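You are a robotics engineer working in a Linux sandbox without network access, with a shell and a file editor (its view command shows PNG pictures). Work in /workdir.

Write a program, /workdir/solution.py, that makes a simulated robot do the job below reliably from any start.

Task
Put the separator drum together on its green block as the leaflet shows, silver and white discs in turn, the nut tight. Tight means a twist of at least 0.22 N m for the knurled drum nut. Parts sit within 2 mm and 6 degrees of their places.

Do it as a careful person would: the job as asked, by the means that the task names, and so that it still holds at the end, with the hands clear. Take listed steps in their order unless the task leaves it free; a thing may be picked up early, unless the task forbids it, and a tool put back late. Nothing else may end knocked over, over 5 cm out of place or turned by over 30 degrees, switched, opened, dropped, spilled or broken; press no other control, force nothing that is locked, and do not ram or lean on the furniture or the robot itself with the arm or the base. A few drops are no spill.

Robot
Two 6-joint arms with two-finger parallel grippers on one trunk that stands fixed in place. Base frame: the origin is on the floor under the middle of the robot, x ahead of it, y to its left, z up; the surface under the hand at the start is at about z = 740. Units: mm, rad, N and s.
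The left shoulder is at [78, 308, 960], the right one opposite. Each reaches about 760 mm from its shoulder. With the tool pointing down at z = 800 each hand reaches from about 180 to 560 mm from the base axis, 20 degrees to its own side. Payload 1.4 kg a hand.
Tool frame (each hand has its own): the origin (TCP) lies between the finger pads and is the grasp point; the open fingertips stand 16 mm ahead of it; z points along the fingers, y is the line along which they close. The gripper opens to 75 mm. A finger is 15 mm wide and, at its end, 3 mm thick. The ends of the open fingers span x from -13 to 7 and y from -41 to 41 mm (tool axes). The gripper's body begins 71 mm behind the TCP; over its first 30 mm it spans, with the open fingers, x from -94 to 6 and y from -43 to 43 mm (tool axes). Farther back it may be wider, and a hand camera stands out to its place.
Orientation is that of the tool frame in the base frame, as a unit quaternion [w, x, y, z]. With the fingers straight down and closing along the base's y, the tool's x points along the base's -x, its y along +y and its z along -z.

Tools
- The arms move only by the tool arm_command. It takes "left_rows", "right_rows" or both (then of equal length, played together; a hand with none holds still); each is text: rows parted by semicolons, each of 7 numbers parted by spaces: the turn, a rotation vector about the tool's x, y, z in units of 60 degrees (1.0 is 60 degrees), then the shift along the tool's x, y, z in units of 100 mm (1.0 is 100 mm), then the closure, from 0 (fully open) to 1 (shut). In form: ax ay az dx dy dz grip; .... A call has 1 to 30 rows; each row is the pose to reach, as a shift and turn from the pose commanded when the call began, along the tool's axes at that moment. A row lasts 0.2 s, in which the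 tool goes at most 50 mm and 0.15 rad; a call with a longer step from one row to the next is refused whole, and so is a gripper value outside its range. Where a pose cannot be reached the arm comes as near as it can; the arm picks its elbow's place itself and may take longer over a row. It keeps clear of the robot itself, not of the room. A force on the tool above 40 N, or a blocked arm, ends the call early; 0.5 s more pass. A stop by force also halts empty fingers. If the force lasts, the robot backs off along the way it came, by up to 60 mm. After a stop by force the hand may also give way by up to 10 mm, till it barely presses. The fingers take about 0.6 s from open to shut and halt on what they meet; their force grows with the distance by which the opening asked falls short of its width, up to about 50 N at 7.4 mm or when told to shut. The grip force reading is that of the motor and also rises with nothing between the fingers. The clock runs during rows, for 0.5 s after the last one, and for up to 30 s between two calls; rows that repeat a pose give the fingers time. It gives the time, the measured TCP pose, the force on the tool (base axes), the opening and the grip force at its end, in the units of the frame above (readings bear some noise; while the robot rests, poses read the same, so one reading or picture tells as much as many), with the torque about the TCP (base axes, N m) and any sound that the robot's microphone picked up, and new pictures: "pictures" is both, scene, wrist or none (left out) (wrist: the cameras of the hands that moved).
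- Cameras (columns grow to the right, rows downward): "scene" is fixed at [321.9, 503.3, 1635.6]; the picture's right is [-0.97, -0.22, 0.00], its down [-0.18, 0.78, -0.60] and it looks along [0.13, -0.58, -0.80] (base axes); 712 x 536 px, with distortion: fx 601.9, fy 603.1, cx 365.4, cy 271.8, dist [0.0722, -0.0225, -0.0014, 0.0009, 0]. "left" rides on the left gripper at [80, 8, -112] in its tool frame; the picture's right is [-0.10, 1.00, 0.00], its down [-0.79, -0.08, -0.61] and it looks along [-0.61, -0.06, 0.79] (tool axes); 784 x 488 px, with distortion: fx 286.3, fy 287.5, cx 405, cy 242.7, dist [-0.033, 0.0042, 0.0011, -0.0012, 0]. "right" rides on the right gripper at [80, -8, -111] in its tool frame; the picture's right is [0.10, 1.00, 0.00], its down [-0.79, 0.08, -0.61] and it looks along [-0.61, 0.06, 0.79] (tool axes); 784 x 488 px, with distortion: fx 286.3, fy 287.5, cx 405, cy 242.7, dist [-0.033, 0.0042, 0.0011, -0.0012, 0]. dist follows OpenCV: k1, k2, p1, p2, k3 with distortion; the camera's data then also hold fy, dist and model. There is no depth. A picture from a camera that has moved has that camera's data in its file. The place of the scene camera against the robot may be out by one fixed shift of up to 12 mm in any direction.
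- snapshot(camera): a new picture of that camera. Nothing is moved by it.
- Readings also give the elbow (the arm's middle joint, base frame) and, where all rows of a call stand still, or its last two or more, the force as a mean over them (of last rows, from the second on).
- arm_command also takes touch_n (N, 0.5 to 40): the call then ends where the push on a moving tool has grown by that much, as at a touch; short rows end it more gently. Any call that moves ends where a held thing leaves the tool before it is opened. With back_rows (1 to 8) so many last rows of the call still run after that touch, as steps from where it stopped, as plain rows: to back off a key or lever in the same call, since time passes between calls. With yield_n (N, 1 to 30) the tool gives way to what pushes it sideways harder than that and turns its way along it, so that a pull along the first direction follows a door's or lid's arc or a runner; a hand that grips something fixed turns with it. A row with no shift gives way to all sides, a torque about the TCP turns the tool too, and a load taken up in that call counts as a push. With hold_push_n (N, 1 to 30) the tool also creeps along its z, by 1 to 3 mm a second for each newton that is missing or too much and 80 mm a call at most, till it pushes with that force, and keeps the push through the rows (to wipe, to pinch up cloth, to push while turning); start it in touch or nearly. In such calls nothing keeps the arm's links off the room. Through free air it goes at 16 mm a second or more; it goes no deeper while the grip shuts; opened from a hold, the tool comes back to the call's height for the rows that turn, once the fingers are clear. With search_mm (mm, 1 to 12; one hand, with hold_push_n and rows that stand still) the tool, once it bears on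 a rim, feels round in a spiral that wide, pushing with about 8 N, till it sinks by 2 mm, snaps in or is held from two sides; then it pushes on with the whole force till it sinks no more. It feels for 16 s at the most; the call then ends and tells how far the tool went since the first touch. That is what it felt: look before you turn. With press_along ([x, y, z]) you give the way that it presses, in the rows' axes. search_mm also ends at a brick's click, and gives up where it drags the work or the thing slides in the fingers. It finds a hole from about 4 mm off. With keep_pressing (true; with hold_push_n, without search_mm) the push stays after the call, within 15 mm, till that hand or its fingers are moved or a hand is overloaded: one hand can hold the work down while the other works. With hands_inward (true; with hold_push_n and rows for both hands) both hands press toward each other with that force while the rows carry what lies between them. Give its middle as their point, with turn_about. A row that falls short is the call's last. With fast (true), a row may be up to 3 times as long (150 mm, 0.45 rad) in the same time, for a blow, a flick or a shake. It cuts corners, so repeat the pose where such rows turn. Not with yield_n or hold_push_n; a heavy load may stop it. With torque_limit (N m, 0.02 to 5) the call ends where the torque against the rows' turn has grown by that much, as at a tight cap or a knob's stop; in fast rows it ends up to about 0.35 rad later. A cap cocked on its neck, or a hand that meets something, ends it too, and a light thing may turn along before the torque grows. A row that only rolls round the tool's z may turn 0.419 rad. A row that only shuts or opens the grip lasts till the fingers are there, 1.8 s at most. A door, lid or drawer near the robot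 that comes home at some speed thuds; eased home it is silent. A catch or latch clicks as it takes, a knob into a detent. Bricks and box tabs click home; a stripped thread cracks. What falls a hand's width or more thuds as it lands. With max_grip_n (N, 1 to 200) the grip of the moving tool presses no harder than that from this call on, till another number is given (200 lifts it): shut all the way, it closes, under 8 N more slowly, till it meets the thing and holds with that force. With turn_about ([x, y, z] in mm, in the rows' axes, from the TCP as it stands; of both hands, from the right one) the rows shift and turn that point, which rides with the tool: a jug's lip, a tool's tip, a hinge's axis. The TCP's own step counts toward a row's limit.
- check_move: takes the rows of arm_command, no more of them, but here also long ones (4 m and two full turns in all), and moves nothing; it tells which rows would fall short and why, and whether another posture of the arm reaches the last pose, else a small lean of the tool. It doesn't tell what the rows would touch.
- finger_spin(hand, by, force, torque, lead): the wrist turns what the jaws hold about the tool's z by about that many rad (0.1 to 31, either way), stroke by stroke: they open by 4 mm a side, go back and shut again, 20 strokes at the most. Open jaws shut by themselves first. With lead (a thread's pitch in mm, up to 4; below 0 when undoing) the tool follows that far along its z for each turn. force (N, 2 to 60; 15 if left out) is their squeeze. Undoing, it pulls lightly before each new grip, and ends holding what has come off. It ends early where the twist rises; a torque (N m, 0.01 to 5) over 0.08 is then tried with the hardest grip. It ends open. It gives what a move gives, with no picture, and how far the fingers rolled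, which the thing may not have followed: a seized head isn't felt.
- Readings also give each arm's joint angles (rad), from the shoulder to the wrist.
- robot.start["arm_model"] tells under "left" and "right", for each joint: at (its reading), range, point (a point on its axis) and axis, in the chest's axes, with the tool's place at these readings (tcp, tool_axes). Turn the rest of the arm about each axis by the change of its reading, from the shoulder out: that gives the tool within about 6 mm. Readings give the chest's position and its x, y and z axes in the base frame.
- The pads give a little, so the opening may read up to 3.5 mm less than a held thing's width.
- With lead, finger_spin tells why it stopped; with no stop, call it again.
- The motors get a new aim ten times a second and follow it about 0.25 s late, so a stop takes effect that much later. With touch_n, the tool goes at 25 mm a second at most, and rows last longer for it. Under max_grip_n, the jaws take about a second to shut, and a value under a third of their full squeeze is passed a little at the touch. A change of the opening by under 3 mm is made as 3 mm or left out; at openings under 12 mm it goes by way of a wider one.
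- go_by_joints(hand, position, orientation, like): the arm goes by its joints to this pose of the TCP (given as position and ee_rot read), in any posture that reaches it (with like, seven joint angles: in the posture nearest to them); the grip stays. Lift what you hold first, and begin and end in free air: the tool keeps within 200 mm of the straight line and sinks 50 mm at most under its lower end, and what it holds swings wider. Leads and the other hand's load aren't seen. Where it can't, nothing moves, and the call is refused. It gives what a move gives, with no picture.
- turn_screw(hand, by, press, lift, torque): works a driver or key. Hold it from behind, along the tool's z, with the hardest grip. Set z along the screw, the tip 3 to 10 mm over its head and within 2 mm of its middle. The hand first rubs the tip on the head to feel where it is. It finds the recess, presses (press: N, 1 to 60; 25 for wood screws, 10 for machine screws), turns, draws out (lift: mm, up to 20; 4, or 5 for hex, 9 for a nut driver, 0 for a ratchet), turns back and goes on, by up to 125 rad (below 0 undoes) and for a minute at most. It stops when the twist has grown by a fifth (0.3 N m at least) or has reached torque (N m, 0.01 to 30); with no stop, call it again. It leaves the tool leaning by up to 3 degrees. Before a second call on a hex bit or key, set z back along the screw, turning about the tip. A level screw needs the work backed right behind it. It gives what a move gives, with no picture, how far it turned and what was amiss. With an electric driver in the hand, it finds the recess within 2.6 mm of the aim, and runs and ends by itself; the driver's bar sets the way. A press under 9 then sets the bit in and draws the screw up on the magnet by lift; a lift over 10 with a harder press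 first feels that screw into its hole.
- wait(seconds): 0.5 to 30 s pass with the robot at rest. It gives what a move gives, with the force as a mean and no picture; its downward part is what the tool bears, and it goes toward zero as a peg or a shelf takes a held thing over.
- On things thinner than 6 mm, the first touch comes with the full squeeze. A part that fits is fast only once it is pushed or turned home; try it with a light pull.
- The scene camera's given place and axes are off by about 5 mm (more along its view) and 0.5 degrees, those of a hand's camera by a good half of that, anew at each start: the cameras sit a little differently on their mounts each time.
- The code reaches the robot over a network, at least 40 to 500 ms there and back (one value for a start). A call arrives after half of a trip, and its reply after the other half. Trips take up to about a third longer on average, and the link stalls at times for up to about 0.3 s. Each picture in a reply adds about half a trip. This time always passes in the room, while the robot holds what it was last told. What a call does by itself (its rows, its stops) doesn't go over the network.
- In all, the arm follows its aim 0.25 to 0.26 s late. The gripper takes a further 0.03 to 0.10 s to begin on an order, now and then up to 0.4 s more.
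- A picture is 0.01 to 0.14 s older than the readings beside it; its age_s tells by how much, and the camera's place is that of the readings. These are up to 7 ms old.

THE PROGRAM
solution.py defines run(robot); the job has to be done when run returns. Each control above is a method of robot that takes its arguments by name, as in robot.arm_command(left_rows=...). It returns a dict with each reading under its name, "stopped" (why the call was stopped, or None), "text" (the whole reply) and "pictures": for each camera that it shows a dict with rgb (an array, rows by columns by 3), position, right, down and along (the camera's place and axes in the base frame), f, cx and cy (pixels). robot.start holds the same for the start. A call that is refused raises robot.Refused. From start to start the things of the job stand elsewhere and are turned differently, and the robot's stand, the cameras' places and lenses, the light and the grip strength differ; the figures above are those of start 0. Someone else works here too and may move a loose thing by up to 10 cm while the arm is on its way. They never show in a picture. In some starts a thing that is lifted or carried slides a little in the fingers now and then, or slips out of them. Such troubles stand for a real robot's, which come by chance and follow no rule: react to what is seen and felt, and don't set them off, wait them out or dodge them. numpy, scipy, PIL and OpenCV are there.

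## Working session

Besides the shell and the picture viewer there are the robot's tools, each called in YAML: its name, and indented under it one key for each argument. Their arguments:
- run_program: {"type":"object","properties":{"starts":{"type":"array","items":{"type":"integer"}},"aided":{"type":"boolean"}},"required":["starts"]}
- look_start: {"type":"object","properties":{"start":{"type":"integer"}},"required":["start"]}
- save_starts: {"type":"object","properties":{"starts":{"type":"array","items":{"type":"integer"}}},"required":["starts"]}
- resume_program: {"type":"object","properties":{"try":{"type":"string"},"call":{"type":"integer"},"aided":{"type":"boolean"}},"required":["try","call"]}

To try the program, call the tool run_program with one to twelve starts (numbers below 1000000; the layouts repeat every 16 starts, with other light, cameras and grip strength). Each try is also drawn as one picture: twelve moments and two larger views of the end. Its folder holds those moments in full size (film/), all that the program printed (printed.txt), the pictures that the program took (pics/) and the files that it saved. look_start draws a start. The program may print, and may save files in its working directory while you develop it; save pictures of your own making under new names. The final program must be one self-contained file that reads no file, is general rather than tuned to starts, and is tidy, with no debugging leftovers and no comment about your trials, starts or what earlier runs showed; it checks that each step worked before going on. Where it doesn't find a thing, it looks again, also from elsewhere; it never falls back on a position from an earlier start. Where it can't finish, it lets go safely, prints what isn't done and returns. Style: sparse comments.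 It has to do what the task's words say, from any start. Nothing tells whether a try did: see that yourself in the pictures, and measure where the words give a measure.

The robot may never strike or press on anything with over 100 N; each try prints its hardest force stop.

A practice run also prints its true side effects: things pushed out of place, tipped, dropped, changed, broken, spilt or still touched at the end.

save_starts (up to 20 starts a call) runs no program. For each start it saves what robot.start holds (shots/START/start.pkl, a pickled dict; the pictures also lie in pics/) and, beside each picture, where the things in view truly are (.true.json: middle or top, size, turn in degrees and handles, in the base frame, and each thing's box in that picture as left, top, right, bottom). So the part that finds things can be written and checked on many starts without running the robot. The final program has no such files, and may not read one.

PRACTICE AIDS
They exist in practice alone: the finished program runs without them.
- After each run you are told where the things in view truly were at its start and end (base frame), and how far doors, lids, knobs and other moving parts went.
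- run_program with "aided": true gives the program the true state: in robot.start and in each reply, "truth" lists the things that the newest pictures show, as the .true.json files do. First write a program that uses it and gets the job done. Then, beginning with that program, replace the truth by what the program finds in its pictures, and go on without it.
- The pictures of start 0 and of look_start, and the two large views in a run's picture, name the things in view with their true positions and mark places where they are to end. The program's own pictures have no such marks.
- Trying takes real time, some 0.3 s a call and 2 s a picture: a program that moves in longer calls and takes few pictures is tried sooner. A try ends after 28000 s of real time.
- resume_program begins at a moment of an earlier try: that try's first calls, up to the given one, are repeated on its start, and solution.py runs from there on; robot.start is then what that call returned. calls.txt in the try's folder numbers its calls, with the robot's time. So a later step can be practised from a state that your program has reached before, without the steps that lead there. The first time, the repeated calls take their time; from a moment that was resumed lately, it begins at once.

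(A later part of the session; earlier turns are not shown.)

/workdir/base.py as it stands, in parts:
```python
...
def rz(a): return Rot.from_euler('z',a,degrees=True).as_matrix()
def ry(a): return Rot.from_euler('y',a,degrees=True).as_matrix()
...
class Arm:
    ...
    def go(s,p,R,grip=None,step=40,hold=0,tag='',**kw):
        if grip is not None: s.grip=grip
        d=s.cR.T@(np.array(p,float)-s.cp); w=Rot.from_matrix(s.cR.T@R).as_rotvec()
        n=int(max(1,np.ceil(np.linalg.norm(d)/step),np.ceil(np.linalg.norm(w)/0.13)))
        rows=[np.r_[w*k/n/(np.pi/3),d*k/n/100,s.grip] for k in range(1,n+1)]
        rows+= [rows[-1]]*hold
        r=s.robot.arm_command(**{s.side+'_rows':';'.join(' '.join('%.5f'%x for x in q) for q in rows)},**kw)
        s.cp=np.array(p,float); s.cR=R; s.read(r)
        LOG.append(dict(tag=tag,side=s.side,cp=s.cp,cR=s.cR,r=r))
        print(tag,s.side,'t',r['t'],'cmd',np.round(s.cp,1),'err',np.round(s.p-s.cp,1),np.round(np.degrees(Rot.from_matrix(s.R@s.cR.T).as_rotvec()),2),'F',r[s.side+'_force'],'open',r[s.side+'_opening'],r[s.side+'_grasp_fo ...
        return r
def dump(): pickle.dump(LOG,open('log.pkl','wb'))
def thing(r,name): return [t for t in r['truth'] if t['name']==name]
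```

View /workdir/runs/002_start0/film.png

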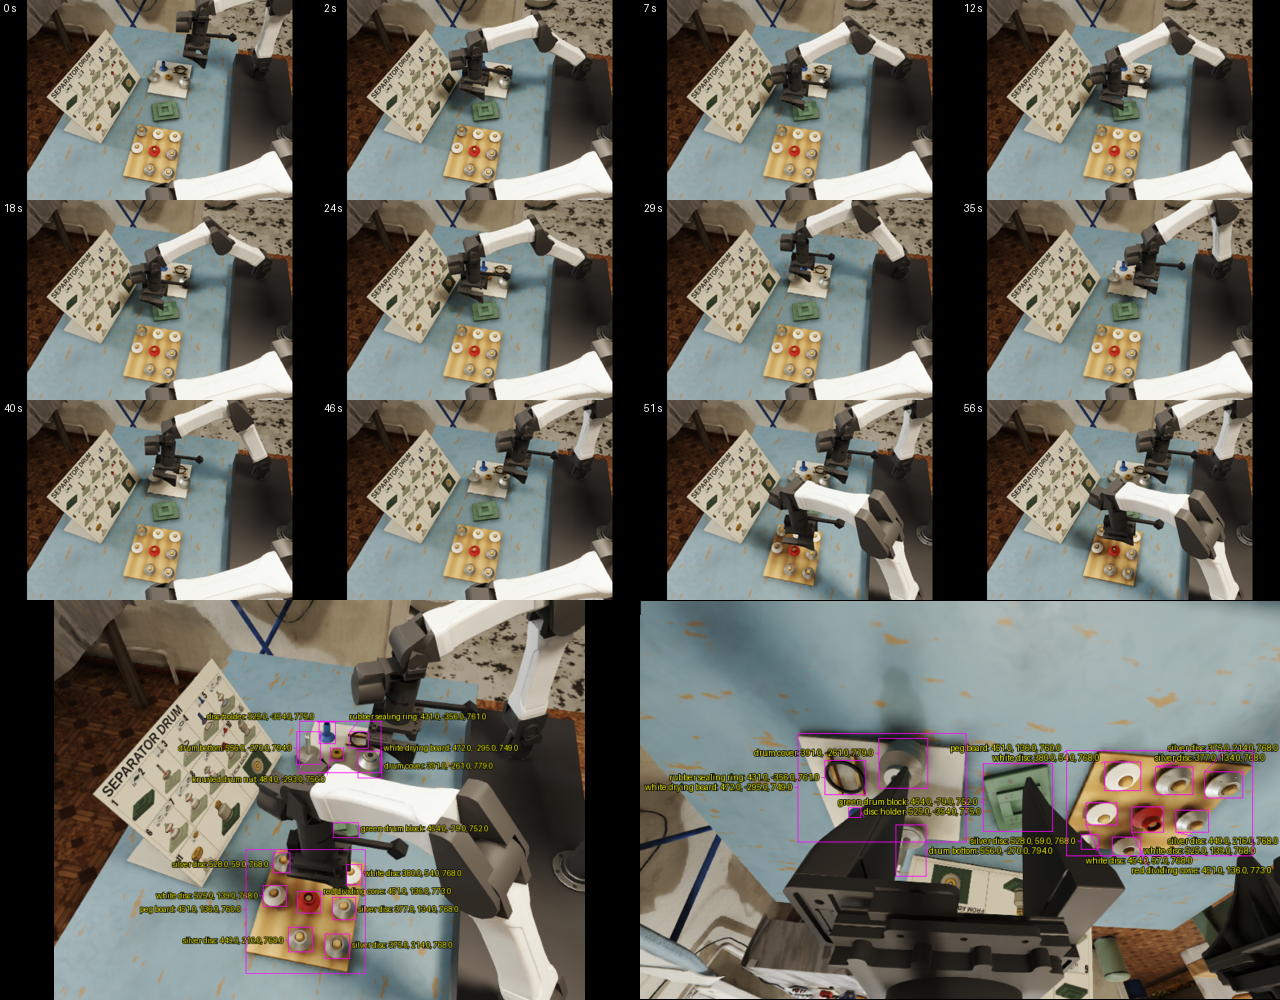

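```bash
cd /workdir; python3 -c "
import pickle
L=pickle.load(open('runs/002_start0/log.pkl','rb'))
for e in L:
    if e['tag'] in('bot900','leaflet'): print(e['r']['text']); print([k for k in e['r']])
"
python3 -c "
import cv2,numpy as np
f=['002_right','030_right','034_right','037_right']
g=[cv2.imread(f'/workdir/runs/002_start0/pics/{x}.png') for x in f]
cv2.imwrite('/workdir/v/a.png',np.vstack([np.hstack(g[:2]),np.hstack(g[2:])]))
f=['055_left','056_left','061_left','062_left']
g=[cv2.imread(f'/workdir/runs/002_start0/pics/{x}.png') for x in f]
cv2.imwrite('/workdir/v/b.png',np.vstack([np.hstack(g[:2]),np.hstack(g[2:])]))
"
```

```text
t: 24.9
left_position: [286.7, 422.4, 958.0]
left_ee_rot: [-0.009, -0.008, 1.0, 0.0]
left_force: [0.3, 0.3, -0.3]
left_moment: [0.01, 0.01, -0.02]
left_opening: 75.0
left_grasp_force: 0.1
left_joint angles: [-0.422, 0.115, 0.0, 1.794, 1.248, 1.578, -0.407]
left_elbow: [106.1, 321.0, 1222.0]
right_position: [495.3, -155.0, 905.5]
right_ee_rot: [0.01, 0.013, 1.0, 0.005]
right_force: [-13.7, -4.7, -3.0]
right_moment: [0.08, -0.07, -0.09]
right_opening: 75.0
right_grasp_force: 0.1
right_joint angles: [0.29, 1.049, 0.0, 0.541, 1.529, 1.567, 0.318]
right_elbow: [298.2, -228.8, 1091.1]
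right hand out of reach, approached as far as the arm can: row 3 (row 3: joint 4 at its end (1 is at the shoulder); short by 23.0 mm and 0.0 rad)
right joints allow a turn about the tool's z of: [1.745, -2.443]
chest position: [-0.1, 0.0, 960.2]
chest axes: [[1.0, 0.0, 0.0], [0.0, 1.0, 0.0], [0.0, 0.0, 1.0]]
['stopped', 'text', 't', 'left_position', 'left_ee_rot', 'left_force', 'left_moment', 'left_opening', 'left_grasp_force', 'left_joint angles', 'left_elbow', 'right_position', 'right_ee_rot', 'right_force', 'right_moment', 'right_opening', 'right_grasp_force', 'right_joint angles', 'right_elbow', 'right hand out of reach, approached as far as the arm can', "right joints allow a turn about the tool's z of", 'chest position', 'chest axes', 'truth', 'pictures']
t: 43.5
left_position: [286.7, 422.5, 958.0]
left_ee_rot: [-0.009, -0.008, 1.0, 0.0]
left_force: [0.8, -0.5, -0.5]
left_moment: [0.01, 0.02, 0.01]
left_opening: 75.0
left_grasp_force: 0.0
left_joint angles: [-0.422, 0.115, 0.0, 1.794, 1.248, 1.578, -0.407]
left_elbow: [106.1, 321.0, 1222.0]
right_position: [434.8, 10.9, 902.7]
right_ee_rot: [0.186, -0.011, 0.982, -0.009]
right_force: [10.5, 8.9, 1.5]
right_moment: [-0.01, 0.1, 0.08]
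right_opening: 75.0
right_grasp_force: 0.1
right_joint angles: [0.724, 0.757, 0.0, 1.082, 1.025, 1.826, 0.667]
right_elbow: [211.1, -166.0, 1152.1]
right joints allow a turn about the tool's z of: [1.396, -2.793]
chest position: [-0.1, 0.0, 960.2]
chest axes: [[1.0, 0.0, 0.0], [0.0, 1.0, 0.0], [0.0, 0.0, 1.0]]
['stopped', 'text', 't', 'left_position', 'left_ee_rot', 'left_force', 'left_moment', 'left_opening', 'left_grasp_force', 'left_joint angles', 'left_elbow', 'right_position', 'right_ee_rot', 'right_force', 'right_moment', 'right_opening', 'right_grasp_force', 'right_joint angles', 'right_elbow', "right joints allow a turn about the tool's z of", 'chest position', 'chest axes', 'truth', 'pictures']
```

View /workdir/v/a.png

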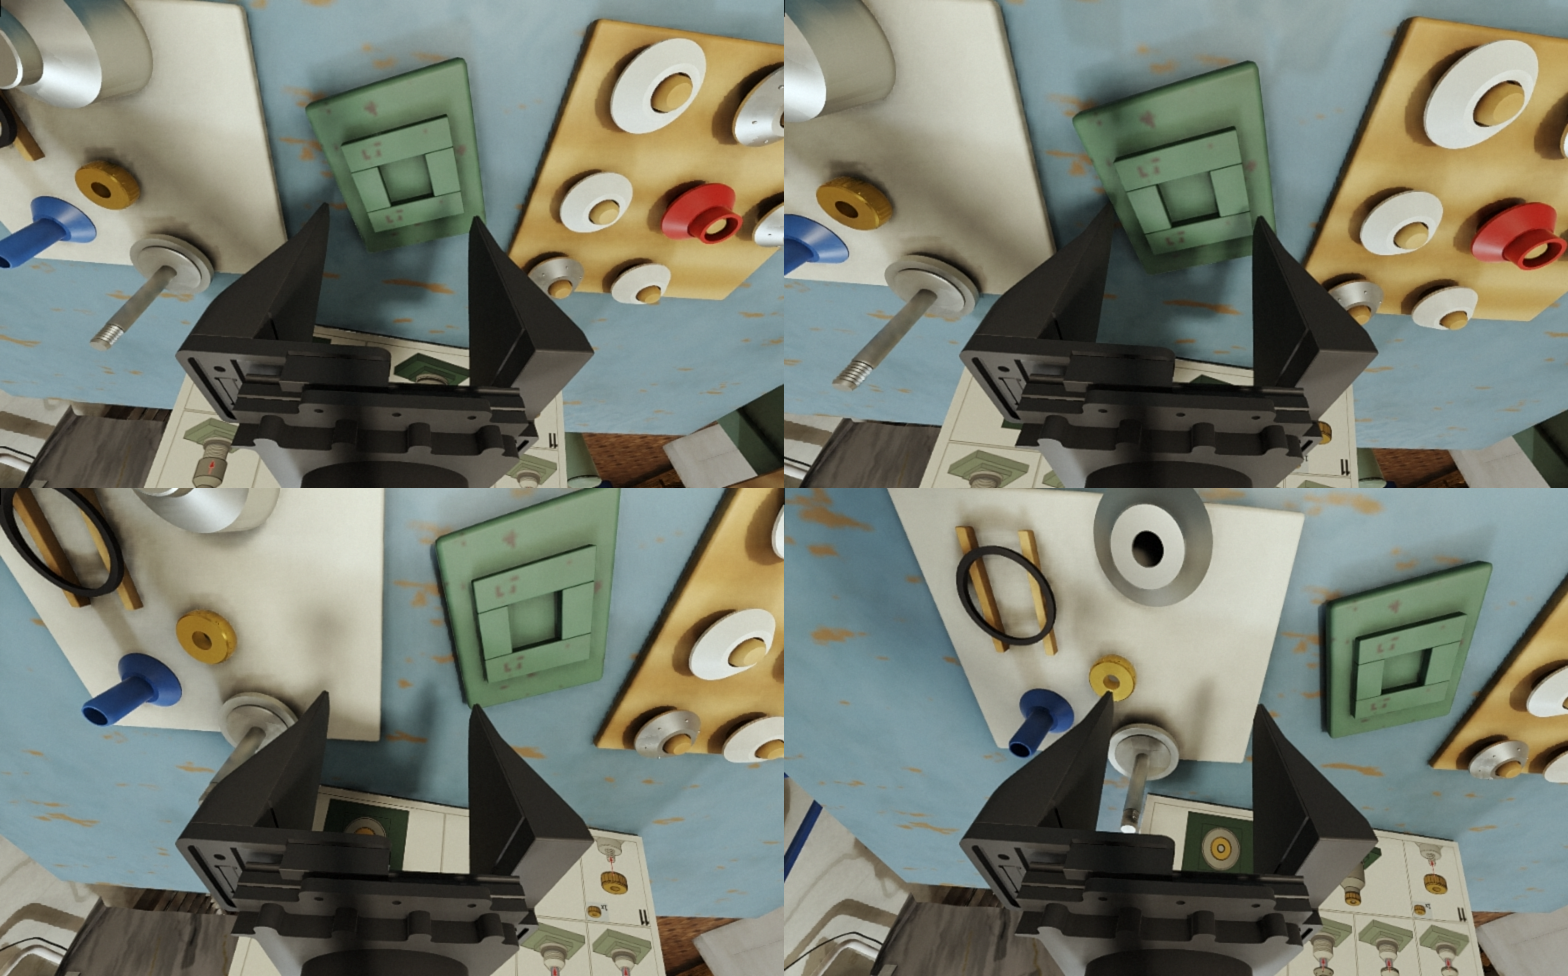

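View /workdir/v/b.png

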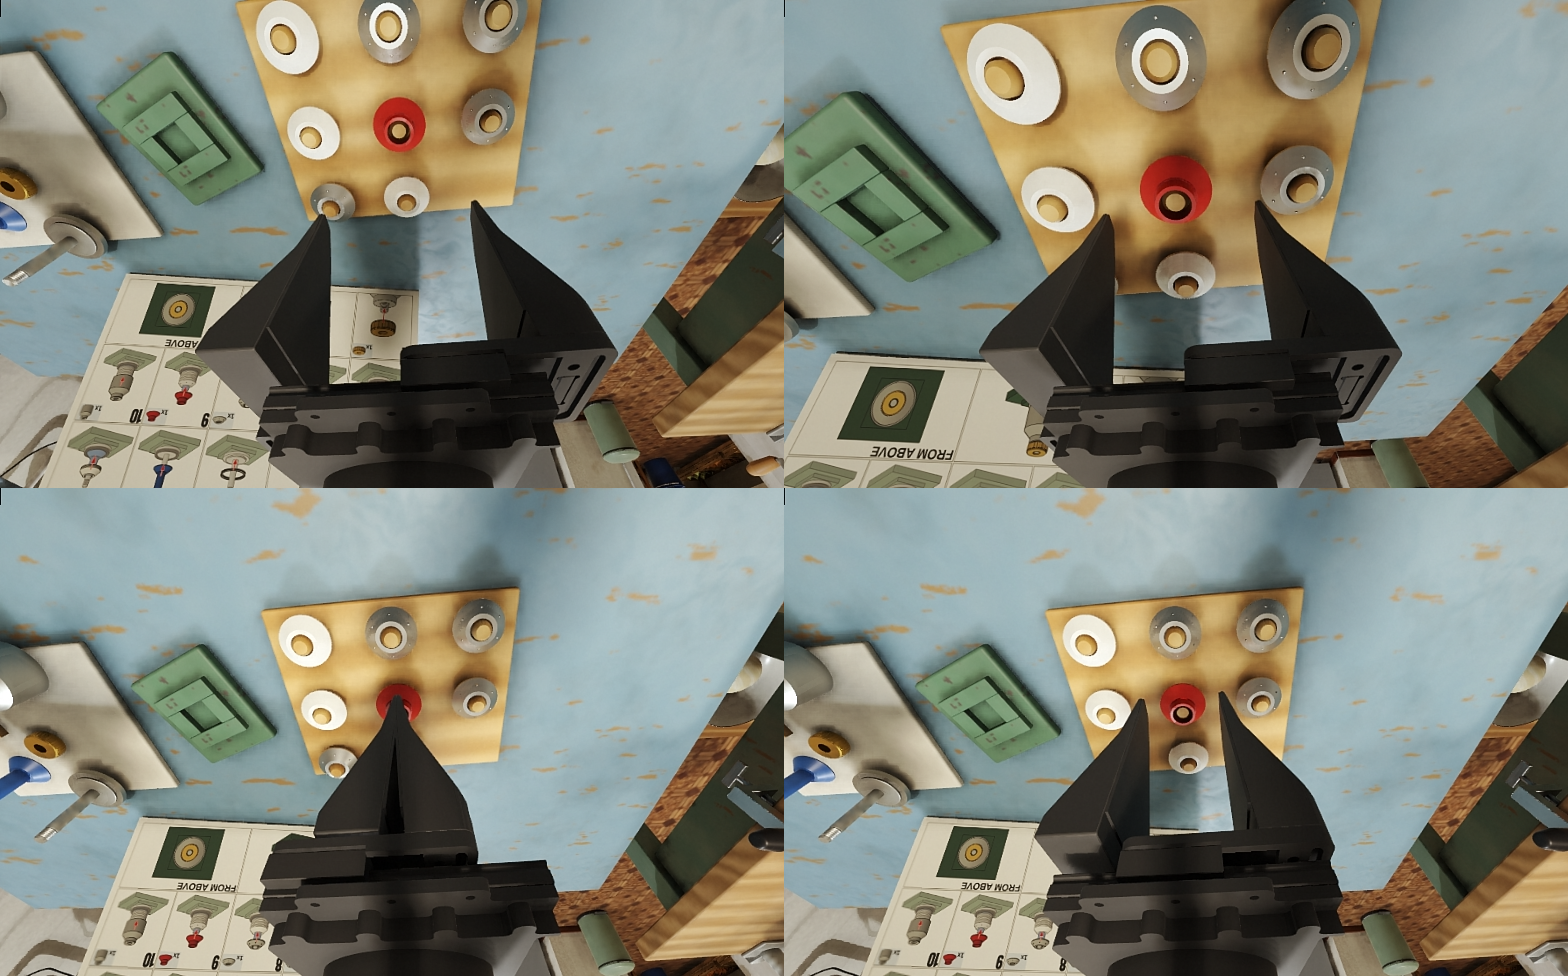

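```bash
cd /workdir; cat > kin.py <<'E'
import numpy as np
from scipy.spatial.transform import Rotation as Rot
def rv(w): return Rot.from_rotvec(w).as_matrix()
def quat(q): return Rot.from_quat([q[1],q[2],q[3],q[0]]).as_matrix()
USE=[0,1,3,4,5,6]
class Kin:
    def __init__(s,start,side):
        m=start['arm_model'][side]; o=np.array(start['chest position']); A=np.array(start['chest axes']).T
        s.at=np.array(m['at'])[USE]; s.lim=np.array(m['range'])[USE]
        s.pt=np.array(m['point'])[USE]@A.T+o; s.ax=np.array(m['axis'])[USE]@A.T; s.ax/=np.linalg.norm(s.ax,axis=1)[:,None]
        s.p0=A@m['tcp']+o; s.R0=Rot.from_matrix(A@np.array(m['tool_axes']).T).as_matrix()
    def fk(s,q):
        R=np.eye(3); t=np.zeros(3); ax=[];pt=[]
        for i in range(6):
            ax.append(R@s.ax[i]); pt.append(R@s.pt[i]+t)
            Ri=rv(s.ax[i]*(q[i]-s.at[i])); t=t+R@(s.pt[i]-Ri@s.pt[i]); R=R@Ri
        p=R@s.p0+t; ax=np.array(ax)
        return p,R@s.R0,np.vstack([np.cross(ax,p-np.array(pt)).T,ax.T])
    def ik(s,p,R,q=None):
        q=s.at.copy() if q is None else q.copy()
        for _ in range(60):
            a,B,J=s.fk(q); e=np.r_[p-a,200*Rot.from_matrix(R@B.T).as_rotvec()]
            if np.abs(e).max()<1e-3: return q,True
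            J=J*np.array([1,1,1,200,200,200])[:,None]
            d=np.linalg.solve(J.T@J+4*np.eye(6),J.T@e); q+=d*min(1,0.3/np.abs(d).max())
        return q,False
E
python3 - <<'E'
import pickle
from kin import *
np.set_printoptions(precision=2,suppress=True,linewidth=200)
st=pickle.load(open('shots/0/start.pkl','rb'))
L=pickle.load(open('runs/002_start0/log.pkl','rb'))
K={s:Kin(st,s) for s in('left','right')}
for e in L[:30]+L[-8:]:
    s=e['side'];r=e['r'];q=np.array(r[s+'_joint angles'])[USE]
    p,R,J=K[s].fk(q); pm=np.array(r[s+'_position']);Rm=quat(r[s+'_ee_rot'])
    qc,_=K[s].ik(e['cp'],e['cR'],q); qm,_=K[s].ik(pm,Rm,q)
    W=np.r_[r[s+'_force'],r[s+'_moment']]; J[:3]/=1000
    print(e['tag'].ljust(7),p-pm,np.degrees(Rot.from_matrix(R@Rm.T).as_rotvec()),'qc-q mrad',(qc-q)*1000,'tau',-J.T@W)
DOWN=np.diag([-1.,1,-1])
k=K['right']
for pitch in(0,10,20,30,40):
  o=[]
  for z in(760,780,800,820,840,860,880,900,920,950):
    q=None;best=0
    for rad in range(300,750,5):
        q,ok=k.ik(np.array([60+rad,-300,z]),rv(np.array([0,-np.radians(pitch),0]))@DOWN,q)
        if ok and np.all(q>k.lim[:,0]) and np.all(q<k.lim[:,1]): best=rad;qb=q.copy()
        else: break
    o.append((z,best))
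  print(pitch,o,qb)
E
```

```text
blk900  [-0.31 -0.29  0.71] [0.01 0.01 0.  ] qc-q mrad [  3.29  48.61 -78.08  56.14  13.73  15.19] tau [-0.   -2.63 -4.15 -3.53 -0.13  0.43]
blk820  [-0.66  0.05  0.32] [-0.03 -0.04  0.11] qc-q mrad [  1.29  19.07  -2.67 -18.73  11.73  11.19] tau [ 0.57  0.91  0.47 -0.09 -0.11  0.15]
dx      [-0.05 -0.6   0.44] [-0.03 -0.05 -0.  ] qc-q mrad [ 2.84 21.55 -7.36  1.49 11.73 10.73] tau [0.1  0.92 0.62 0.08 0.06 0.07]
dx      [-0.29 -0.52 -0.32] [-0.08  0.05 -0.  ] qc-q mrad [  2.38  22.04 -12.09   3.72  11.73  10.27] tau [-0.19  0.17 -0.87 -1.15  0.13  0.13]
dx      [-0.29 -0.52 -0.32] [-0.08  0.05 -0.  ] qc-q mrad [  1.92  24.54 -16.84   5.97  11.73   9.82] tau [-0.15 -0.37 -1.52 -1.55  0.08  0.2 ]
dx      [-0.12 -0.39  0.27] [ 0.03 -0.06 -0.  ] qc-q mrad [  1.46  27.07 -19.62   6.23  11.73   9.36] tau [ 0.17 -1.17 -2.68 -2.37 -0.08  0.29]
dx      [-0.12 -0.39  0.17] [ 0.03 -0.06 -0.  ] qc-q mrad [  1.01  29.6  -24.44   8.51  11.73   8.91] tau [ 0.11 -1.77 -3.1  -2.47 -0.08  0.28]
dx      [ 0.06 -0.29  0.67] [ 0.06 -0.11 -0.  ] qc-q mrad [  0.56  31.16 -27.29  10.8   11.73   8.45] tau [-0.47 -1.89 -3.95 -3.38  0.11  0.35]
dy      [-0.33 -0.04 -0.16] [-0.03 -0.05 -0.  ] qc-q mrad [  1.46  30.44 -26.73  11.96  11.73   9.36] tau [-0.17 -2.15 -4.27 -3.6  -0.01  0.38]
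dy      [ 0.09  0.38 -0.1 ] [-0.03 -0.05  0.11] qc-q mrad [  0.37  29.73 -27.19  13.13  11.73  10.26] tau [ 0.1  -1.79 -4.05 -3.58 -0.04  0.36]
dy      [-0.34  0.07 -0.03] [-0.08  0.05  0.11] qc-q mrad [  1.27  31.03 -29.66  12.3   11.73  11.17] tau [-0.16 -1.7  -3.82 -3.36  0.    0.38]
dy      [0.03 0.36 0.62] [ 0.01 -0.13  0.11] qc-q mrad [  2.17  29.34 -21.14  13.47  11.73  12.07] tau [-0.18 -2.26 -4.2  -3.44 -0.    0.4 ]
dy      [0.07 0.14 0.23] [-0.09 -0.05  0.06] qc-q mrad [  3.07  28.65 -23.64  14.66  10.73  11.97] tau [-0.07 -1.77 -3.75 -3.25 -0.04  0.34]
dy      [0.07 0.04 0.23] [-0.09 -0.05  0.06] qc-q mrad [  3.98  29.97 -26.15  15.85  10.73  12.87] tau [-0.31 -1.98 -3.72 -3.07  0.03  0.34]
dz      [-0.23 -0.16  0.05] [-0.03 -0.06  0.06] qc-q mrad [  3.98  29.1  -27.5   16.07  10.73  12.87] tau [-0.1  -2.22 -4.15 -3.42 -0.06  0.37]
dz      [-0.13 -0.06  0.05] [-0.03 -0.06  0.06] qc-q mrad [  3.98  28.25 -29.89  19.31  10.73  12.87] tau [-0.1  -2.   -3.61 -2.93 -0.02  0.33]
dz      [ 0.2  -0.15  0.52] [ 0.03 -0.07  0.06] qc-q mrad [  3.98  27.41 -30.31  18.56  10.73  12.87] tau [ 0.03 -2.04 -3.87 -3.2  -0.08  0.39]
dz      [-0.37 -0.08  0.54] [-0.02  0.03  0.06] qc-q mrad [  3.98  26.6  -27.75  14.83  10.73  12.87] tau [ 0.03 -1.94 -3.98 -3.43 -0.1   0.44]
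dz      [-0.02 -0.21  0.27] [-0.08 -0.07  0.06] qc-q mrad [  3.98  25.8  -26.23  16.11  10.73  12.87] tau [-0.09 -2.04 -3.83 -3.17 -0.05  0.38]
dz      [0.25 0.03 0.88] [ 0.02 -0.16 -0.06] qc-q mrad [  3.98  25.01 -21.74  16.4   10.73  12.87] tau [-0.26 -1.46 -2.88 -2.45  0.04  0.3 ]
-dz     [0.25 0.03 0.88] [ 0.02 -0.05 -0.06] qc-q mrad [  3.98  25.8  -19.23  13.11  10.73  12.87] tau [ 0.49 -1.39 -2.68 -2.28 -0.17  0.32]
-dz     [ 0.25 -0.17  0.98] [ 0.02 -0.05 -0.06] qc-q mrad [  3.98  26.6  -16.75   9.83  10.73  12.87] tau [ 0.07 -0.44 -1.78 -1.82  0.    0.24]
-dz     [ 0.25 -0.17  0.14] [-0.09 -0.05 -0.06] qc-q mrad [  3.98  25.41 -14.31   8.56  10.73  12.87] tau [-0.2  -0.57 -1.87 -1.88  0.06  0.24]
-dz     [ 0.25 -0.17  0.14] [-0.09 -0.05 -0.06] qc-q mrad [  3.98  26.25 -11.89   5.31  10.73  12.87] tau [ 0.08 -0.66 -1.8  -1.73 -0.02  0.25]
-dz     [ 0.25 -0.27  0.24] [-0.09 -0.05 -0.06] qc-q mrad [ 3.98 27.1  -9.5   2.07 10.73 12.87] tau [ 0.18 -0.22 -1.56 -1.73 -0.04  0.27]
-dz     [-0.2   0.43  0.34] [-0.09 -0.05  0.06] qc-q mrad [ 1.98 27.97 -7.15 -1.15 10.73 12.87] tau [ 0.18 -0.61 -1.59 -1.52 -0.05  0.24]
blk785  [-0.09 -0.41  0.2 ] [ 0.01 -0.01 -0.06] qc-q mrad [  1.29  29.86  -4.42 -28.77  10.73  10.19] tau [ 0.36  0.46  0.11 -0.22 -0.08  0.11]
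        [ 0.03 -0.49  0.02] [-0.02  0.03 -0.  ] qc-q mrad [  3.29 -11.39 -43.08  68.14  10.73  11.19] tau [-0.17 -0.46  0.03  0.44  0.05  0.06]
bot900  [-0.08 -0.16  0.45] [ 0.02 -0.03 -0.12] qc-q mrad [-234.5   317.33 -600.    220.96    3.43 -261.7 ] tau [ 0.15 -2.01 -3.23 -3.29 -0.08  0.13]
bot835  [-0.34 -0.21  0.34] [ 0.04  0.08 -0.01] qc-q mrad [-235.35  303.83 -600.    262.51    3.7  -253.35] tau [ 0.61  1.66  2.8   2.34 -0.13 -0.17]
        [ 0.19 -0.12  0.18] [ 0.05 -0.06 -0.08] qc-q mrad [-280.29  108.31 -202.84  115.2   -24.27 -303.39] tau [-0.21  0.63  2.2   1.55  0.21 -0.3 ]
pegs    [-0.02 -0.23  0.06] [0.01 0.01 0.03] qc-q mrad [  0.12  23.49 -21.57  43.74   8.74  21.39] tau [-0.71 -1.81 -2.91 -2.18  0.05  0.23]
red     [ 0.4  -0.83  0.53] [-0.05 -0.13 -0.01] qc-q mrad [ -2.88  17.07  14.08 -40.49   8.74   7.39] tau [-0.11  0.39  0.23 -0.07  0.1   0.07]
        [ 0.03 -0.3   0.3 ] [-0.05  0.01 -0.13] qc-q mrad [ -2.88 -11.52 -33.55  58.73   8.74   9.39] tau [-0.02 -0.69  0.1   0.67 -0.03  0.08]
        [0.24 0.09 0.27] [-0.07 -0.04  0.05] qc-q mrad [  2.55 -15.79  19.28 -44.82   8.74  23.82] tau [ 0.15  0.75  1.81  1.18 -0.04  0.04]
silver  [ 0.37 -0.38  0.58] [ 0.02 -0.11 -0.01] qc-q mrad [ -0.45  16.     2.81 -39.15   8.74  11.82] tau [-0.27  0.63  0.57  0.08  0.26  0.02]
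shut    [-0.04 -0.08  0.27] [ 0.11  0.01 -0.01] qc-q mrad [  1.55  -7.79 -11.72  10.18   8.74  15.82] tau [ 0.23 -0.95 -0.92 -0.17 -0.16  0.16]
half    [-0.04  0.02  0.07] [ 0.11  0.01 -0.01] qc-q mrad [  1.55  -7.79 -11.72  10.18   8.74  15.82] tau [-0.06 -0.42  0.06  0.41  0.07  0.02]
0 [(760, 490), (780, 485), (800, 485), (820, 480), (840, 475), (860, 470), (880, 460), (900, 450), (920, 440), (950, 415)] [0.   0.81 0.81 1.52 1.57 0.  ]
10 [(760, 530), (780, 530), (800, 525), (820, 520), (840, 515), (860, 510), (880, 505), (900, 500), (920, 490), (950, 475)] [0.   0.99 0.46 1.52 1.57 0.  ]
20 [(760, 575), (780, 570), (800, 570), (820, 565), (840, 560), (860, 555), (880, 550), (900, 540), (920, 535), (950, 520)] [0.   1.01 0.43 1.35 1.57 0.  ]
30 [(760, 615), (780, 615), (800, 610), (820, 610), (840, 605), (860, 600), (880, 595), (900, 585), (920, 580), (950, 565)] [0.   1.01 0.47 1.13 1.57 0.  ]
40 [(760, 655), (780, 655), (800, 650), (820, 650), (840, 645), (860, 640), (880, 635), (900, 630), (920, 625), (950, 615)] [0.   1.12 0.33 0.99 1.57 0.  ]
```

```bash
cd /workdir
cat kin.py base.py > lib0.py
cat > e2.py <<'E'
def pose(side,p,pitch,roll=0):
    az=np.degrees(np.arctan2(p[1]-(300 if side=='left' else -300),p[0]-60))
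    return rz(az+roll)@ry(-pitch)@DOWN
def run(robot):
  try:
    R=Arm(robot,'right'); L=Arm(robot,'left')
    K={s:Kin(robot.start,s) for s in('left','right')}
    def go(A,p,pitch,roll=0,**kw):
        Rm=pose(A.side,p,pitch,roll); k=K[A.side]
        q,ok=k.ik(np.array(p,float),Rm)
        if not(ok and np.all(q>k.lim[:,0]+.03) and np.all(q<k.lim[:,1]-.03)): print('UNREACH',p,pitch,q); return
        return A.go(p,Rm,**kw)
    T=lambda n:np.array(thing(robot.start,n)[0]['centre'])
    b=T('drum bottom'); g=T('green drum block')
    go(R,[b[0]-40,b[1],900],25)
    go(R,[b[0],b[1],900],25,pictures='wrist',tag='bot900')
    go(R,[b[0]+30,b[1],880],25,pictures='wrist',tag='bot880')
    go(R,[b[0],b[1],880],25)
    go(R,[b[0],b[1],825],25,pictures='wrist',tag='bot825')
    go(R,[b[0],b[1],800],25,pictures='wrist',tag='bot800')
    go(R,[b[0],b[1],800],25,grip=1,hold=5,pictures='wrist',tag='grip')
    go(R,[b[0],b[1],930],25,pictures='wrist',tag='lift')
    go(R,[440,-20,930],25,pictures='wrist',tag='show')
    go(L,[330,150,930],50,pictures='wrist',tag='Lsee')
    go(L,[390,70,900],55,pictures='wrist',tag='Lsee2')
    go(R,[440,-20,970],25,tag='show')
    go(L,[400,60,880],60,pictures='wrist',tag='Lsee3')
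    go(R,[440,-20,970],25,-30,tag='show')
    go(L,[400,60,880],60,pictures='wrist',tag='Lsee4')
    go(L,[330,300,930],20)
    go(R,[b[0],b[1],930],25)
    go(R,[b[0],b[1],805],25,pictures='wrist')
    go(R,[b[0],b[1],790],25,touch_n=4,pictures='wrist',tag='touch')
    print(R.r['text'])
    R.go(R.cp,R.cR,grip=0,hold=3,pictures='wrist',tag='open')
    r=robot.go_by_joints(hand='right',position=[b[0]-30,b[1],930],orientation=list(Rot.from_matrix(R.cR).as_quat()[[3,0,1,2]])); print(r['text'])
  finally: dump()
E
cat lib0.py e2.py > solution.py
```

```text
(no output)
```

run_program:
  starts: [0]
  aided: true

```text
start 0: the program ran to its end; ended at 29 s after 21 calls; force stops 0; side effects: none; picture: runs/003_start0/film.png
truly, at the start (base frame, mm): green drum block middle [454.0, -79.0, 752.0], turned -158.0 degrees; drum bottom middle [556.0, -270.0, 794.0], turned -19.0 degrees; rubber sealing ring middle [431.0, -356.0, 761.0], turned 1.0 degrees; disc holder middle [525.0, -354.0, 775.0], turned 1.0 degrees; silver disc middle [377.0, 134.0, 768.0], turned 2.0 degrees; white disc middle [380.0, 54.0, 768.0], turned 2.0 degrees; silver disc middle [449.0, 216.0, 768.0], turned 2.0 degrees; white disc middle [525.0, 139.0, 768.0], turned 2.0 degrees; silver disc middle [528.0, 59.0, 768.0], turned 2.0 degrees; white disc middle [454.0, 57.0, 768.0], turned 2.0 degrees; silver disc middle [375.0, 214.0, 768.0], turned 2.0 degrees; red dividing cone middle [451.0, 136.0, 773.0], turned 2.0 degrees; drum cover middle [391.0, -261.0, 779.0], turned -64.0 degrees; knurled drum nut middle [484.0, -293.0, 756.0], turned 1.0 degrees; white drying board middle [472.0, -295.0, 749.0], turned 1.0 degrees; noodle machine crank middle [574.0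, 644.0, 927.0], turned to 0.0 degrees (shut 0.0, open 360.0)
truly, at the end (base frame, mm): green drum block middle [454.0, -79.0, 752.0], turned -158.0 degrees; drum bottom middle [556.0, -271.0, 794.0], turned -20.0 degrees; rubber sealing ring middle [431.0, -356.0, 761.0], turned 1.0 degrees; disc holder middle [525.0, -354.0, 775.0], turned 1.0 degrees; white disc middle [380.0, 54.0, 768.0], turned 2.0 degrees; silver disc middle [449.0, 216.0, 768.0], turned 2.0 degrees; white disc middle [525.0, 139.0, 768.0], turned 2.0 degrees; silver disc middle [528.0, 59.0, 768.0], turned 2.0 degrees; white disc middle [454.0, 57.0, 768.0], turned 2.0 degrees; red dividing cone middle [451.0, 136.0, 773.0], turned 2.0 degrees; drum cover middle [391.0, -261.0, 779.0], turned -64.0 degrees; knurled drum nut middle [484.0, -293.0, 756.0], turned 1.0 degrees; white drying board middle [472.0, -295.0, 749.0], turned 1.0 degrees; peg board middle [451.0, 136.0, 760.0], turned 2.0 degrees; drum leaflet middle [755.0, -73.0, 873.0], turned -98.0 degrees
truly, parts that move: noodle machine crank turns from 0 (shut) to 360 (open) degrees: 0 at the start, 0 to 0 on the way, 0 at the end
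one
Lsee4 left t 19.1 cmd [400.  60. 880.] err [ 2.1 -0.3  4.2] [ 0.38  0.02 -0.35] F [1.5, 0.3, 3.6] open 75.0 0.1 None
 left t 21.3 cmd [330. 300. 930.] err [ 5.5 -4.4  1.1] [-0.98 -2.6   0.29] F [-5.0, -0.7, -2.8] open 75.0 0.0 None
 right t 23.3 cmd [ 556. -270.  930.] err [-6.7 -0.1  0.5] [-0.84  0.6  -1.88] F [-10.2, -1.1, -5.4] open 11.8 49.8 None
 right t 24.9 cmd [ 556. -270.  805.] err [0.4 0.7 9.2] [-0.32 -0.08 -0.95] F [2.2, 0.7, 1.7] open 11.8 49.5 None
touch right t 26.3 cmd [ 556. -270.  790.] err [ 3.4  0.9 22.3] [-0.32 -0.8  -0.84] F [-3.2, 0.0, 0.4] open 11.8 50.1 stopped in row 1 (right hand): the force on the tool changed by as much as was asked; the commanded pose now lies on the row's line, as far along as the tool got
t: 26.3
left_position: [327.4, 295.5, 929.2]
left_ee_rot: [0.178, -0.003, 0.984, -0.009]
left_force: [0.0, 0.1, 0.1]
left_moment: [-0.02, 0.03, -0.04]
left_opening: 75.0
left_grasp_force: 0.0
left_joint angles: [0.005, -0.162, 0.0, 2.176, 0.77, 1.557, 0.014]
left_elbow: [37.0, 300.0, 1220.9]
right_position: [559.4, -269.1, 812.3]
right_ee_rot: [0.223, -0.023, 0.974, 0.002]
right_force: [-3.2, 0.0, 0.4]
right_moment: [0.04, -0.11, -0.06]
right_opening: 11.8
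right_grasp_force: 50.1
right_joint angles: [0.066, 0.771, 0.0, 1.454, 0.466, 1.587, 0.016]
right_elbow: [263.9, -287.1, 1149.0]
right joints allow a turn about the tool's z of: [2.094, -2.094]
chest position: [-0.2, 0.0, 960.2]
chest axes: [[1.0, 0.0, 0.0001], [0.0, 1.0, 0.0], [-0.0001, 0.0, 1.0]]
stopped in row 1 (right hand): the force on the tool changed by as much as was asked; the commanded pose now lies on the row's line, as far along as the tool got
open right t 28.1 cmd [ 556. -270.  790.] err [ 3.4  0.6 22.4] [-0.1  -0.77 -0.79] F [-1.2, 0.6, -1.1] open 75.0 0.1 None
t: 29.1
left_position: [327.4, 295.5, 929.2]
left_ee_rot: [0.178, -0.003, 0.984, -0.009]
left_force: [-0.9, -0.2, 0.1]
left_moment: [-0.03, -0.02, -0.01]
left_opening: 75.0
left_grasp_force: 0.2
left_joint angles: [0.005, -0.162, 0.0, 2.176, 0.77, 1.557, 0.014]
left_elbow: [37.0, 300.0, 1220.9]
right_position: [539.6, -270.4, 934.7]
right_ee_rot: [0.249, -0.022, 0.968, 0.004]
right_force: [-3.2, 0.4, 1.3]
right_moment: [-0.02, -0.15, -0.1]
right_opening: 75.0
right_grasp_force: 0.0
right_joint angles: [0.065, 0.524, 0.0, 1.375, 0.74, 1.581, 0.016]
right_elbow: [211.9, -290.1, 1188.7]
chest position: [-0.3, 0.0, 960.2]
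chest axes: [[1.0, 0.0, 0.0002], [0.0, 1.0, -0.0001], [-0.0002, 0.0001, 1.0]]
```

```bash
cd /workdir; cut -c1-200 runs/003_start0/printed.txt | head -16; cat > mont.py <<'E'
import cv2,numpy as np,pickle,sys
def mont(ims,out,cols=2,scale=1):
    ims=[cv2.resize(i,None,fx=scale,fy=scale,interpolation=cv2.INTER_CUBIC if scale>1 else cv2.INTER_AREA) for i in ims]
    h=max(i.shape[0] for i in ims); w=max(i.shape[1] for i in ims)
    rows=-(-len(ims)//cols); M=np.zeros((rows*h,cols*w,3),np.uint8)
    for k,i in enumerate(ims): M[k//cols*h:k//cols*h+i.shape[0],k%cols*w:k%cols*w+i.shape[1]]=i
    cv2.imwrite(out,M[:,:,::-1])
def pics(run,tags=None):
    L=pickle.load(open(f'runs/{run}/log.pkl','rb'))
    return {e['tag']:e['r']['pictures'][e['side']] for e in L if e['r'].get('pictures')}
E
python3 -c "
from mont import *
P=pics('003_start0')
mont([P[t]['rgb'] for t in ['bot880','bot800','grip','show','Lsee3','Lsee4']],'v/a.png')
"
```

```text
 right t 1.8 cmd [ 516. -270.  900.] err [-15.5   4.2  -3.9] [ 0.4   2.17 -0.61] F [-8.6, 0.1, -2.7] open 75.0 0.0 None
bot900 right t 2.5 cmd [ 556. -270.  900.] err [4.7 5.7 5.3] [ 0.48 -2.64  0.03] F [-6.7, 0.8, -1.7] open 75.0 0.1 None
bot880 right t 3.4 cmd [ 586. -270.  880.] err [-1.3  3.5  3.6] [ 0.4  -1.25 -0.13] F [-10.5, 0.7, -3.1] open 75.0 0.1 None
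 right t 4.2 cmd [ 556. -270.  880.] err [-10.1   0.9 -21.5] [ 0.01  4.25 -0.38] F [10.8, 0.9, -0.7] open 75.0 0.0 None
bot825 right t 5.2 cmd [ 556. -270.  825.] err [-1.8  1.5 13.5] [ 0.39 -0.06 -0.44] F [0.4, 0.2, 2.8] open 75.0 0.1 None
bot800 right t 6.0 cmd [ 556. -270.  800.] err [-1.1  1.9 12.5] [ 0.37 -0.17 -0.33] F [0.3, 0.1, 2.9] open 75.0 0.1 None
grip right t 8.2 cmd [ 556. -270.  800.] err [ 2.3  1.6 11.7] [ 0.28 -1.01 -0.35] F [-0.5, 0.2, 4.0] open 11.8 49.9 None
lift right t 9.7 cmd [ 556. -270.  930.] err [  4.4   2.2 -17.4] [ 0.22  0.05 -0.24] F [0.2, -0.1, -3.2] open 11.8 49.9 None
show right t 11.7 cmd [440. -20. 930.] err [-4.9 -0.7 -3.3] [ 0.27  0.91 -0.09] F [-5.7, -2.9, -4.1] open 11.8 49.8 None
Lsee left t 13.9 cmd [330. 150. 930.] err [-9.7  1.9 -3. ] [ 1.27  2.7  -1.8 ] F [1.7, -0.1, 2.9] open 75.0 0.0 None
Lsee2 left t 15.1 cmd [390.  70. 900.] err [-10.8   6.4  -8.7] [ 1.75  2.12 -0.68] F [-3.8, 3.9, 0.9] open 75.0 0.1 None
show right t 15.9 cmd [440. -20. 970.] err [ 3.9  5.9 -0.5] [ 1.7  -1.23 -0.04] F [-3.4, -2.2, -2.3] open 11.8 50.2 None
Lsee3 left t 16.6 cmd [400.  60. 880.] err [-3.2  3.7 -3. ] [ 1.7   1.97 -0.36] F [0.8, 0.3, 1.4] open 75.0 0.2 None
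show right t 18.4 cmd [440. -20. 970.] err [-1.9 -2.2  0.4] [0.48 0.13 1.48] F [-8.8, -8.8, -5.2] open 11.8 49.6 None
Lsee4 left t 19.1 cmd [400.  60. 880.] err [ 2.1 -0.3  4.2] [ 0.38  0.02 -0.35] F [1.5, 0.3, 3.6] open 75.0 0.1 None
 left t 21.3 cmd [330. 300. 930.] err [ 5.5 -4.4  1.1] [-0.98 -2.6   0.29] F [-5.0, -0.7, -2.8] open 75.0 0.0 None
```

View /workdir/v/a.png

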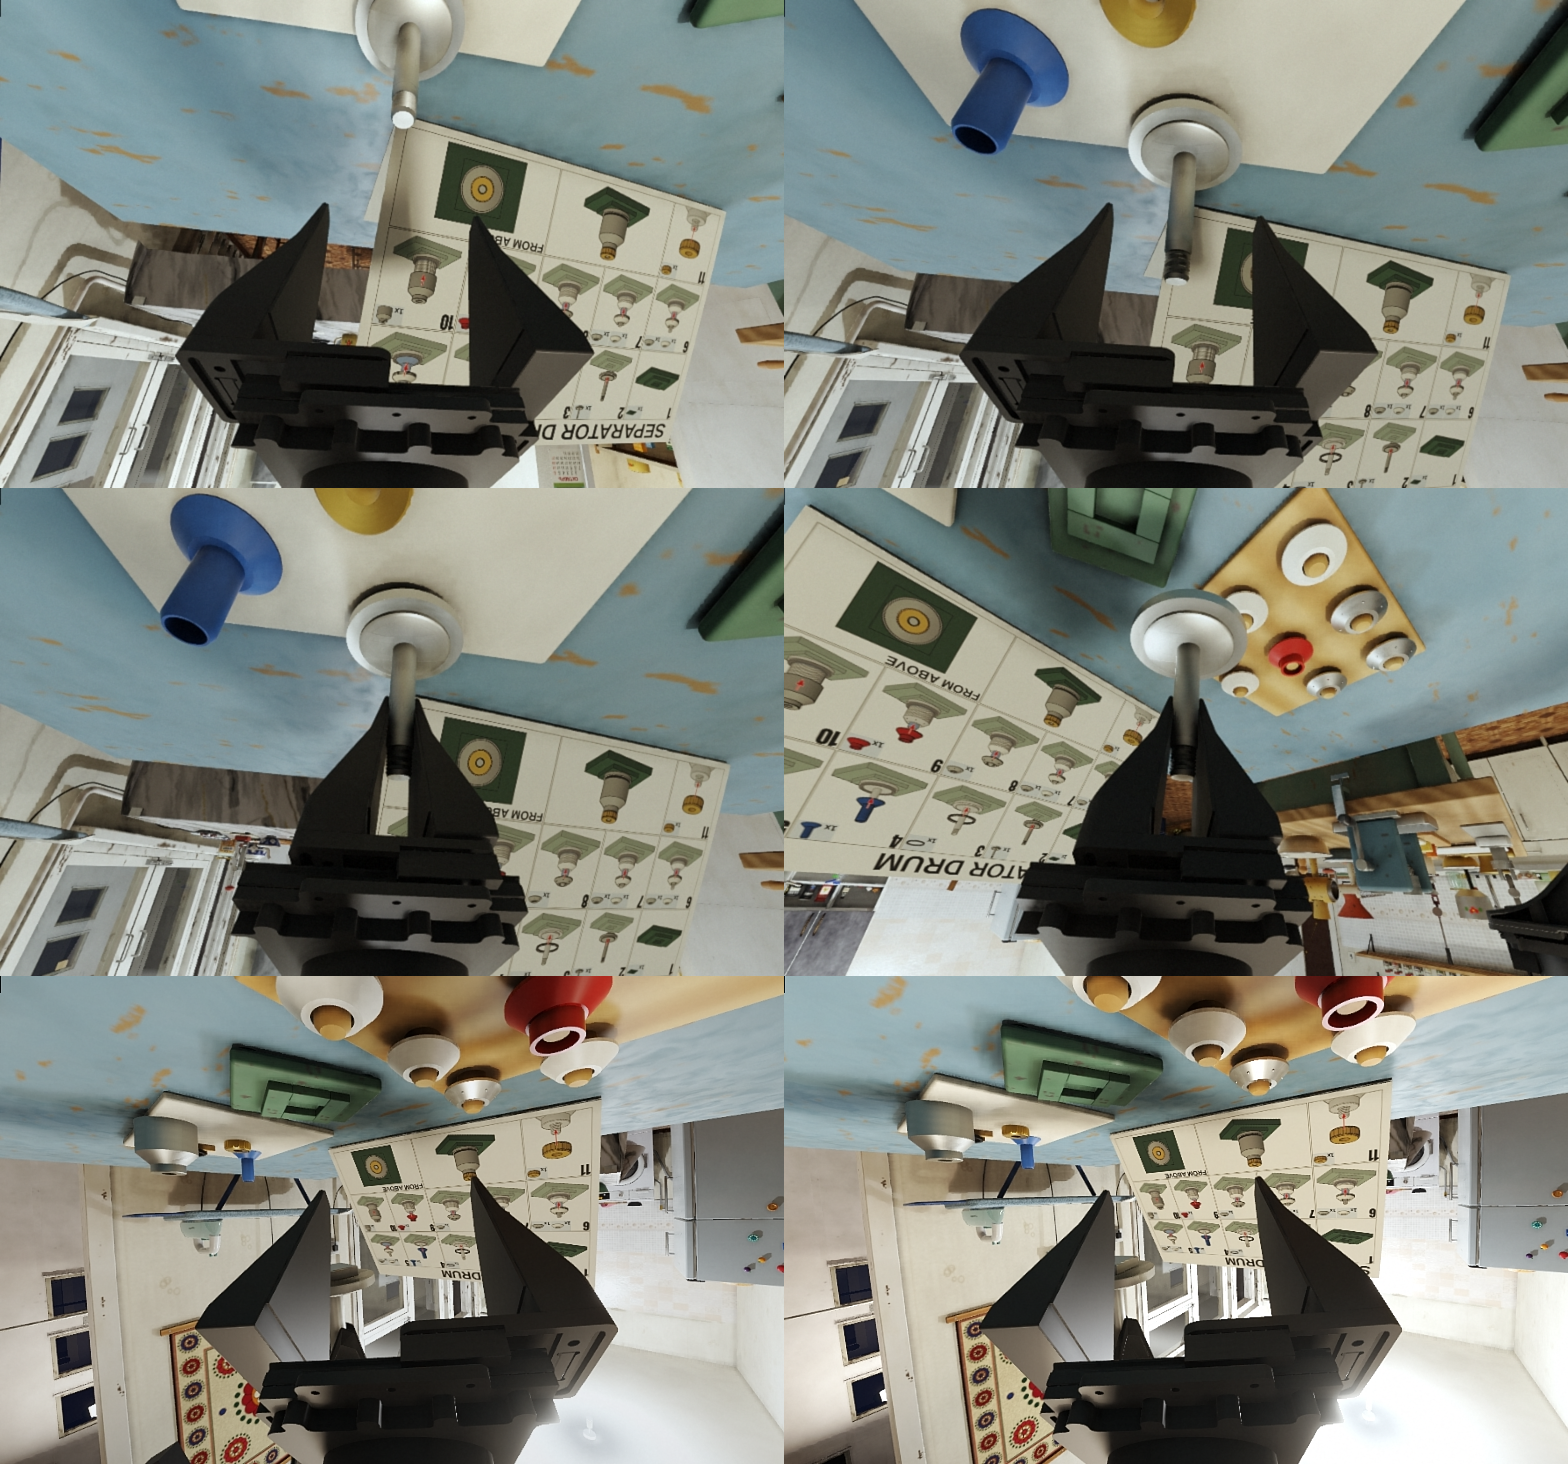

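```bash
cd /workdir
cat > e3.py <<'E'
def run(robot):
  out=[]
  try:
    rng=np.random.default_rng(int(abs(robot.start['right_position'][0])*10))
    for side,p0,pitch in (('right',[470,-120,900],20),('left',[430,160,880],20)):
        A=Arm(robot,side); k=Kin(robot.start,side)
        az=np.degrees(np.arctan2(p0[1]-(300 if side=='left' else -300),p0[0]-60))
        R0=rz(az)@ry(-pitch)@DOWN
        home=(A.cp.copy(),A.cR.copy())
        A.go(p0,R0,step=25)
        q0,_=k.ik(np.array(p0,float),R0); q=q0.copy()
        for i in range(130):
            if i%2==0 or i>90: sc=np.exp(rng.uniform(np.log(.003),np.log(.08)))
            if i<90:
                dq=rng.normal(size=6)*sc*np.array([.4,.6,1,1.3,.7,1])
                q=q0+np.clip(q+dq-q0,-np.array([.1,.1,.15,.2,.1,.2]),np.array([.1,.08,.15,.2,.1,.2]))
            else:
                q=q+np.array([.002,.004,.005,.008,.003,.005])*(1 if i<110 else -1)
            p,R,_=k.fk(q)
            if p[2]<850: q=q0.copy(); p,R,_=k.fk(q)
            A.go(p,R,step=rng.choice([5,40]),tag='id')
            if i%10==5: A.go(p,R,hold=4,tag='still')
        A.go(*home)
  finally: dump()
E
sed -i "s/^        print(tag,s.side/        if tag not in('id','still'): print(tag,s.side/" base.py
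cat kin.py base.py > lib0.py; cat lib0.py e3.py > solution.py
```

```text
(no output)
```

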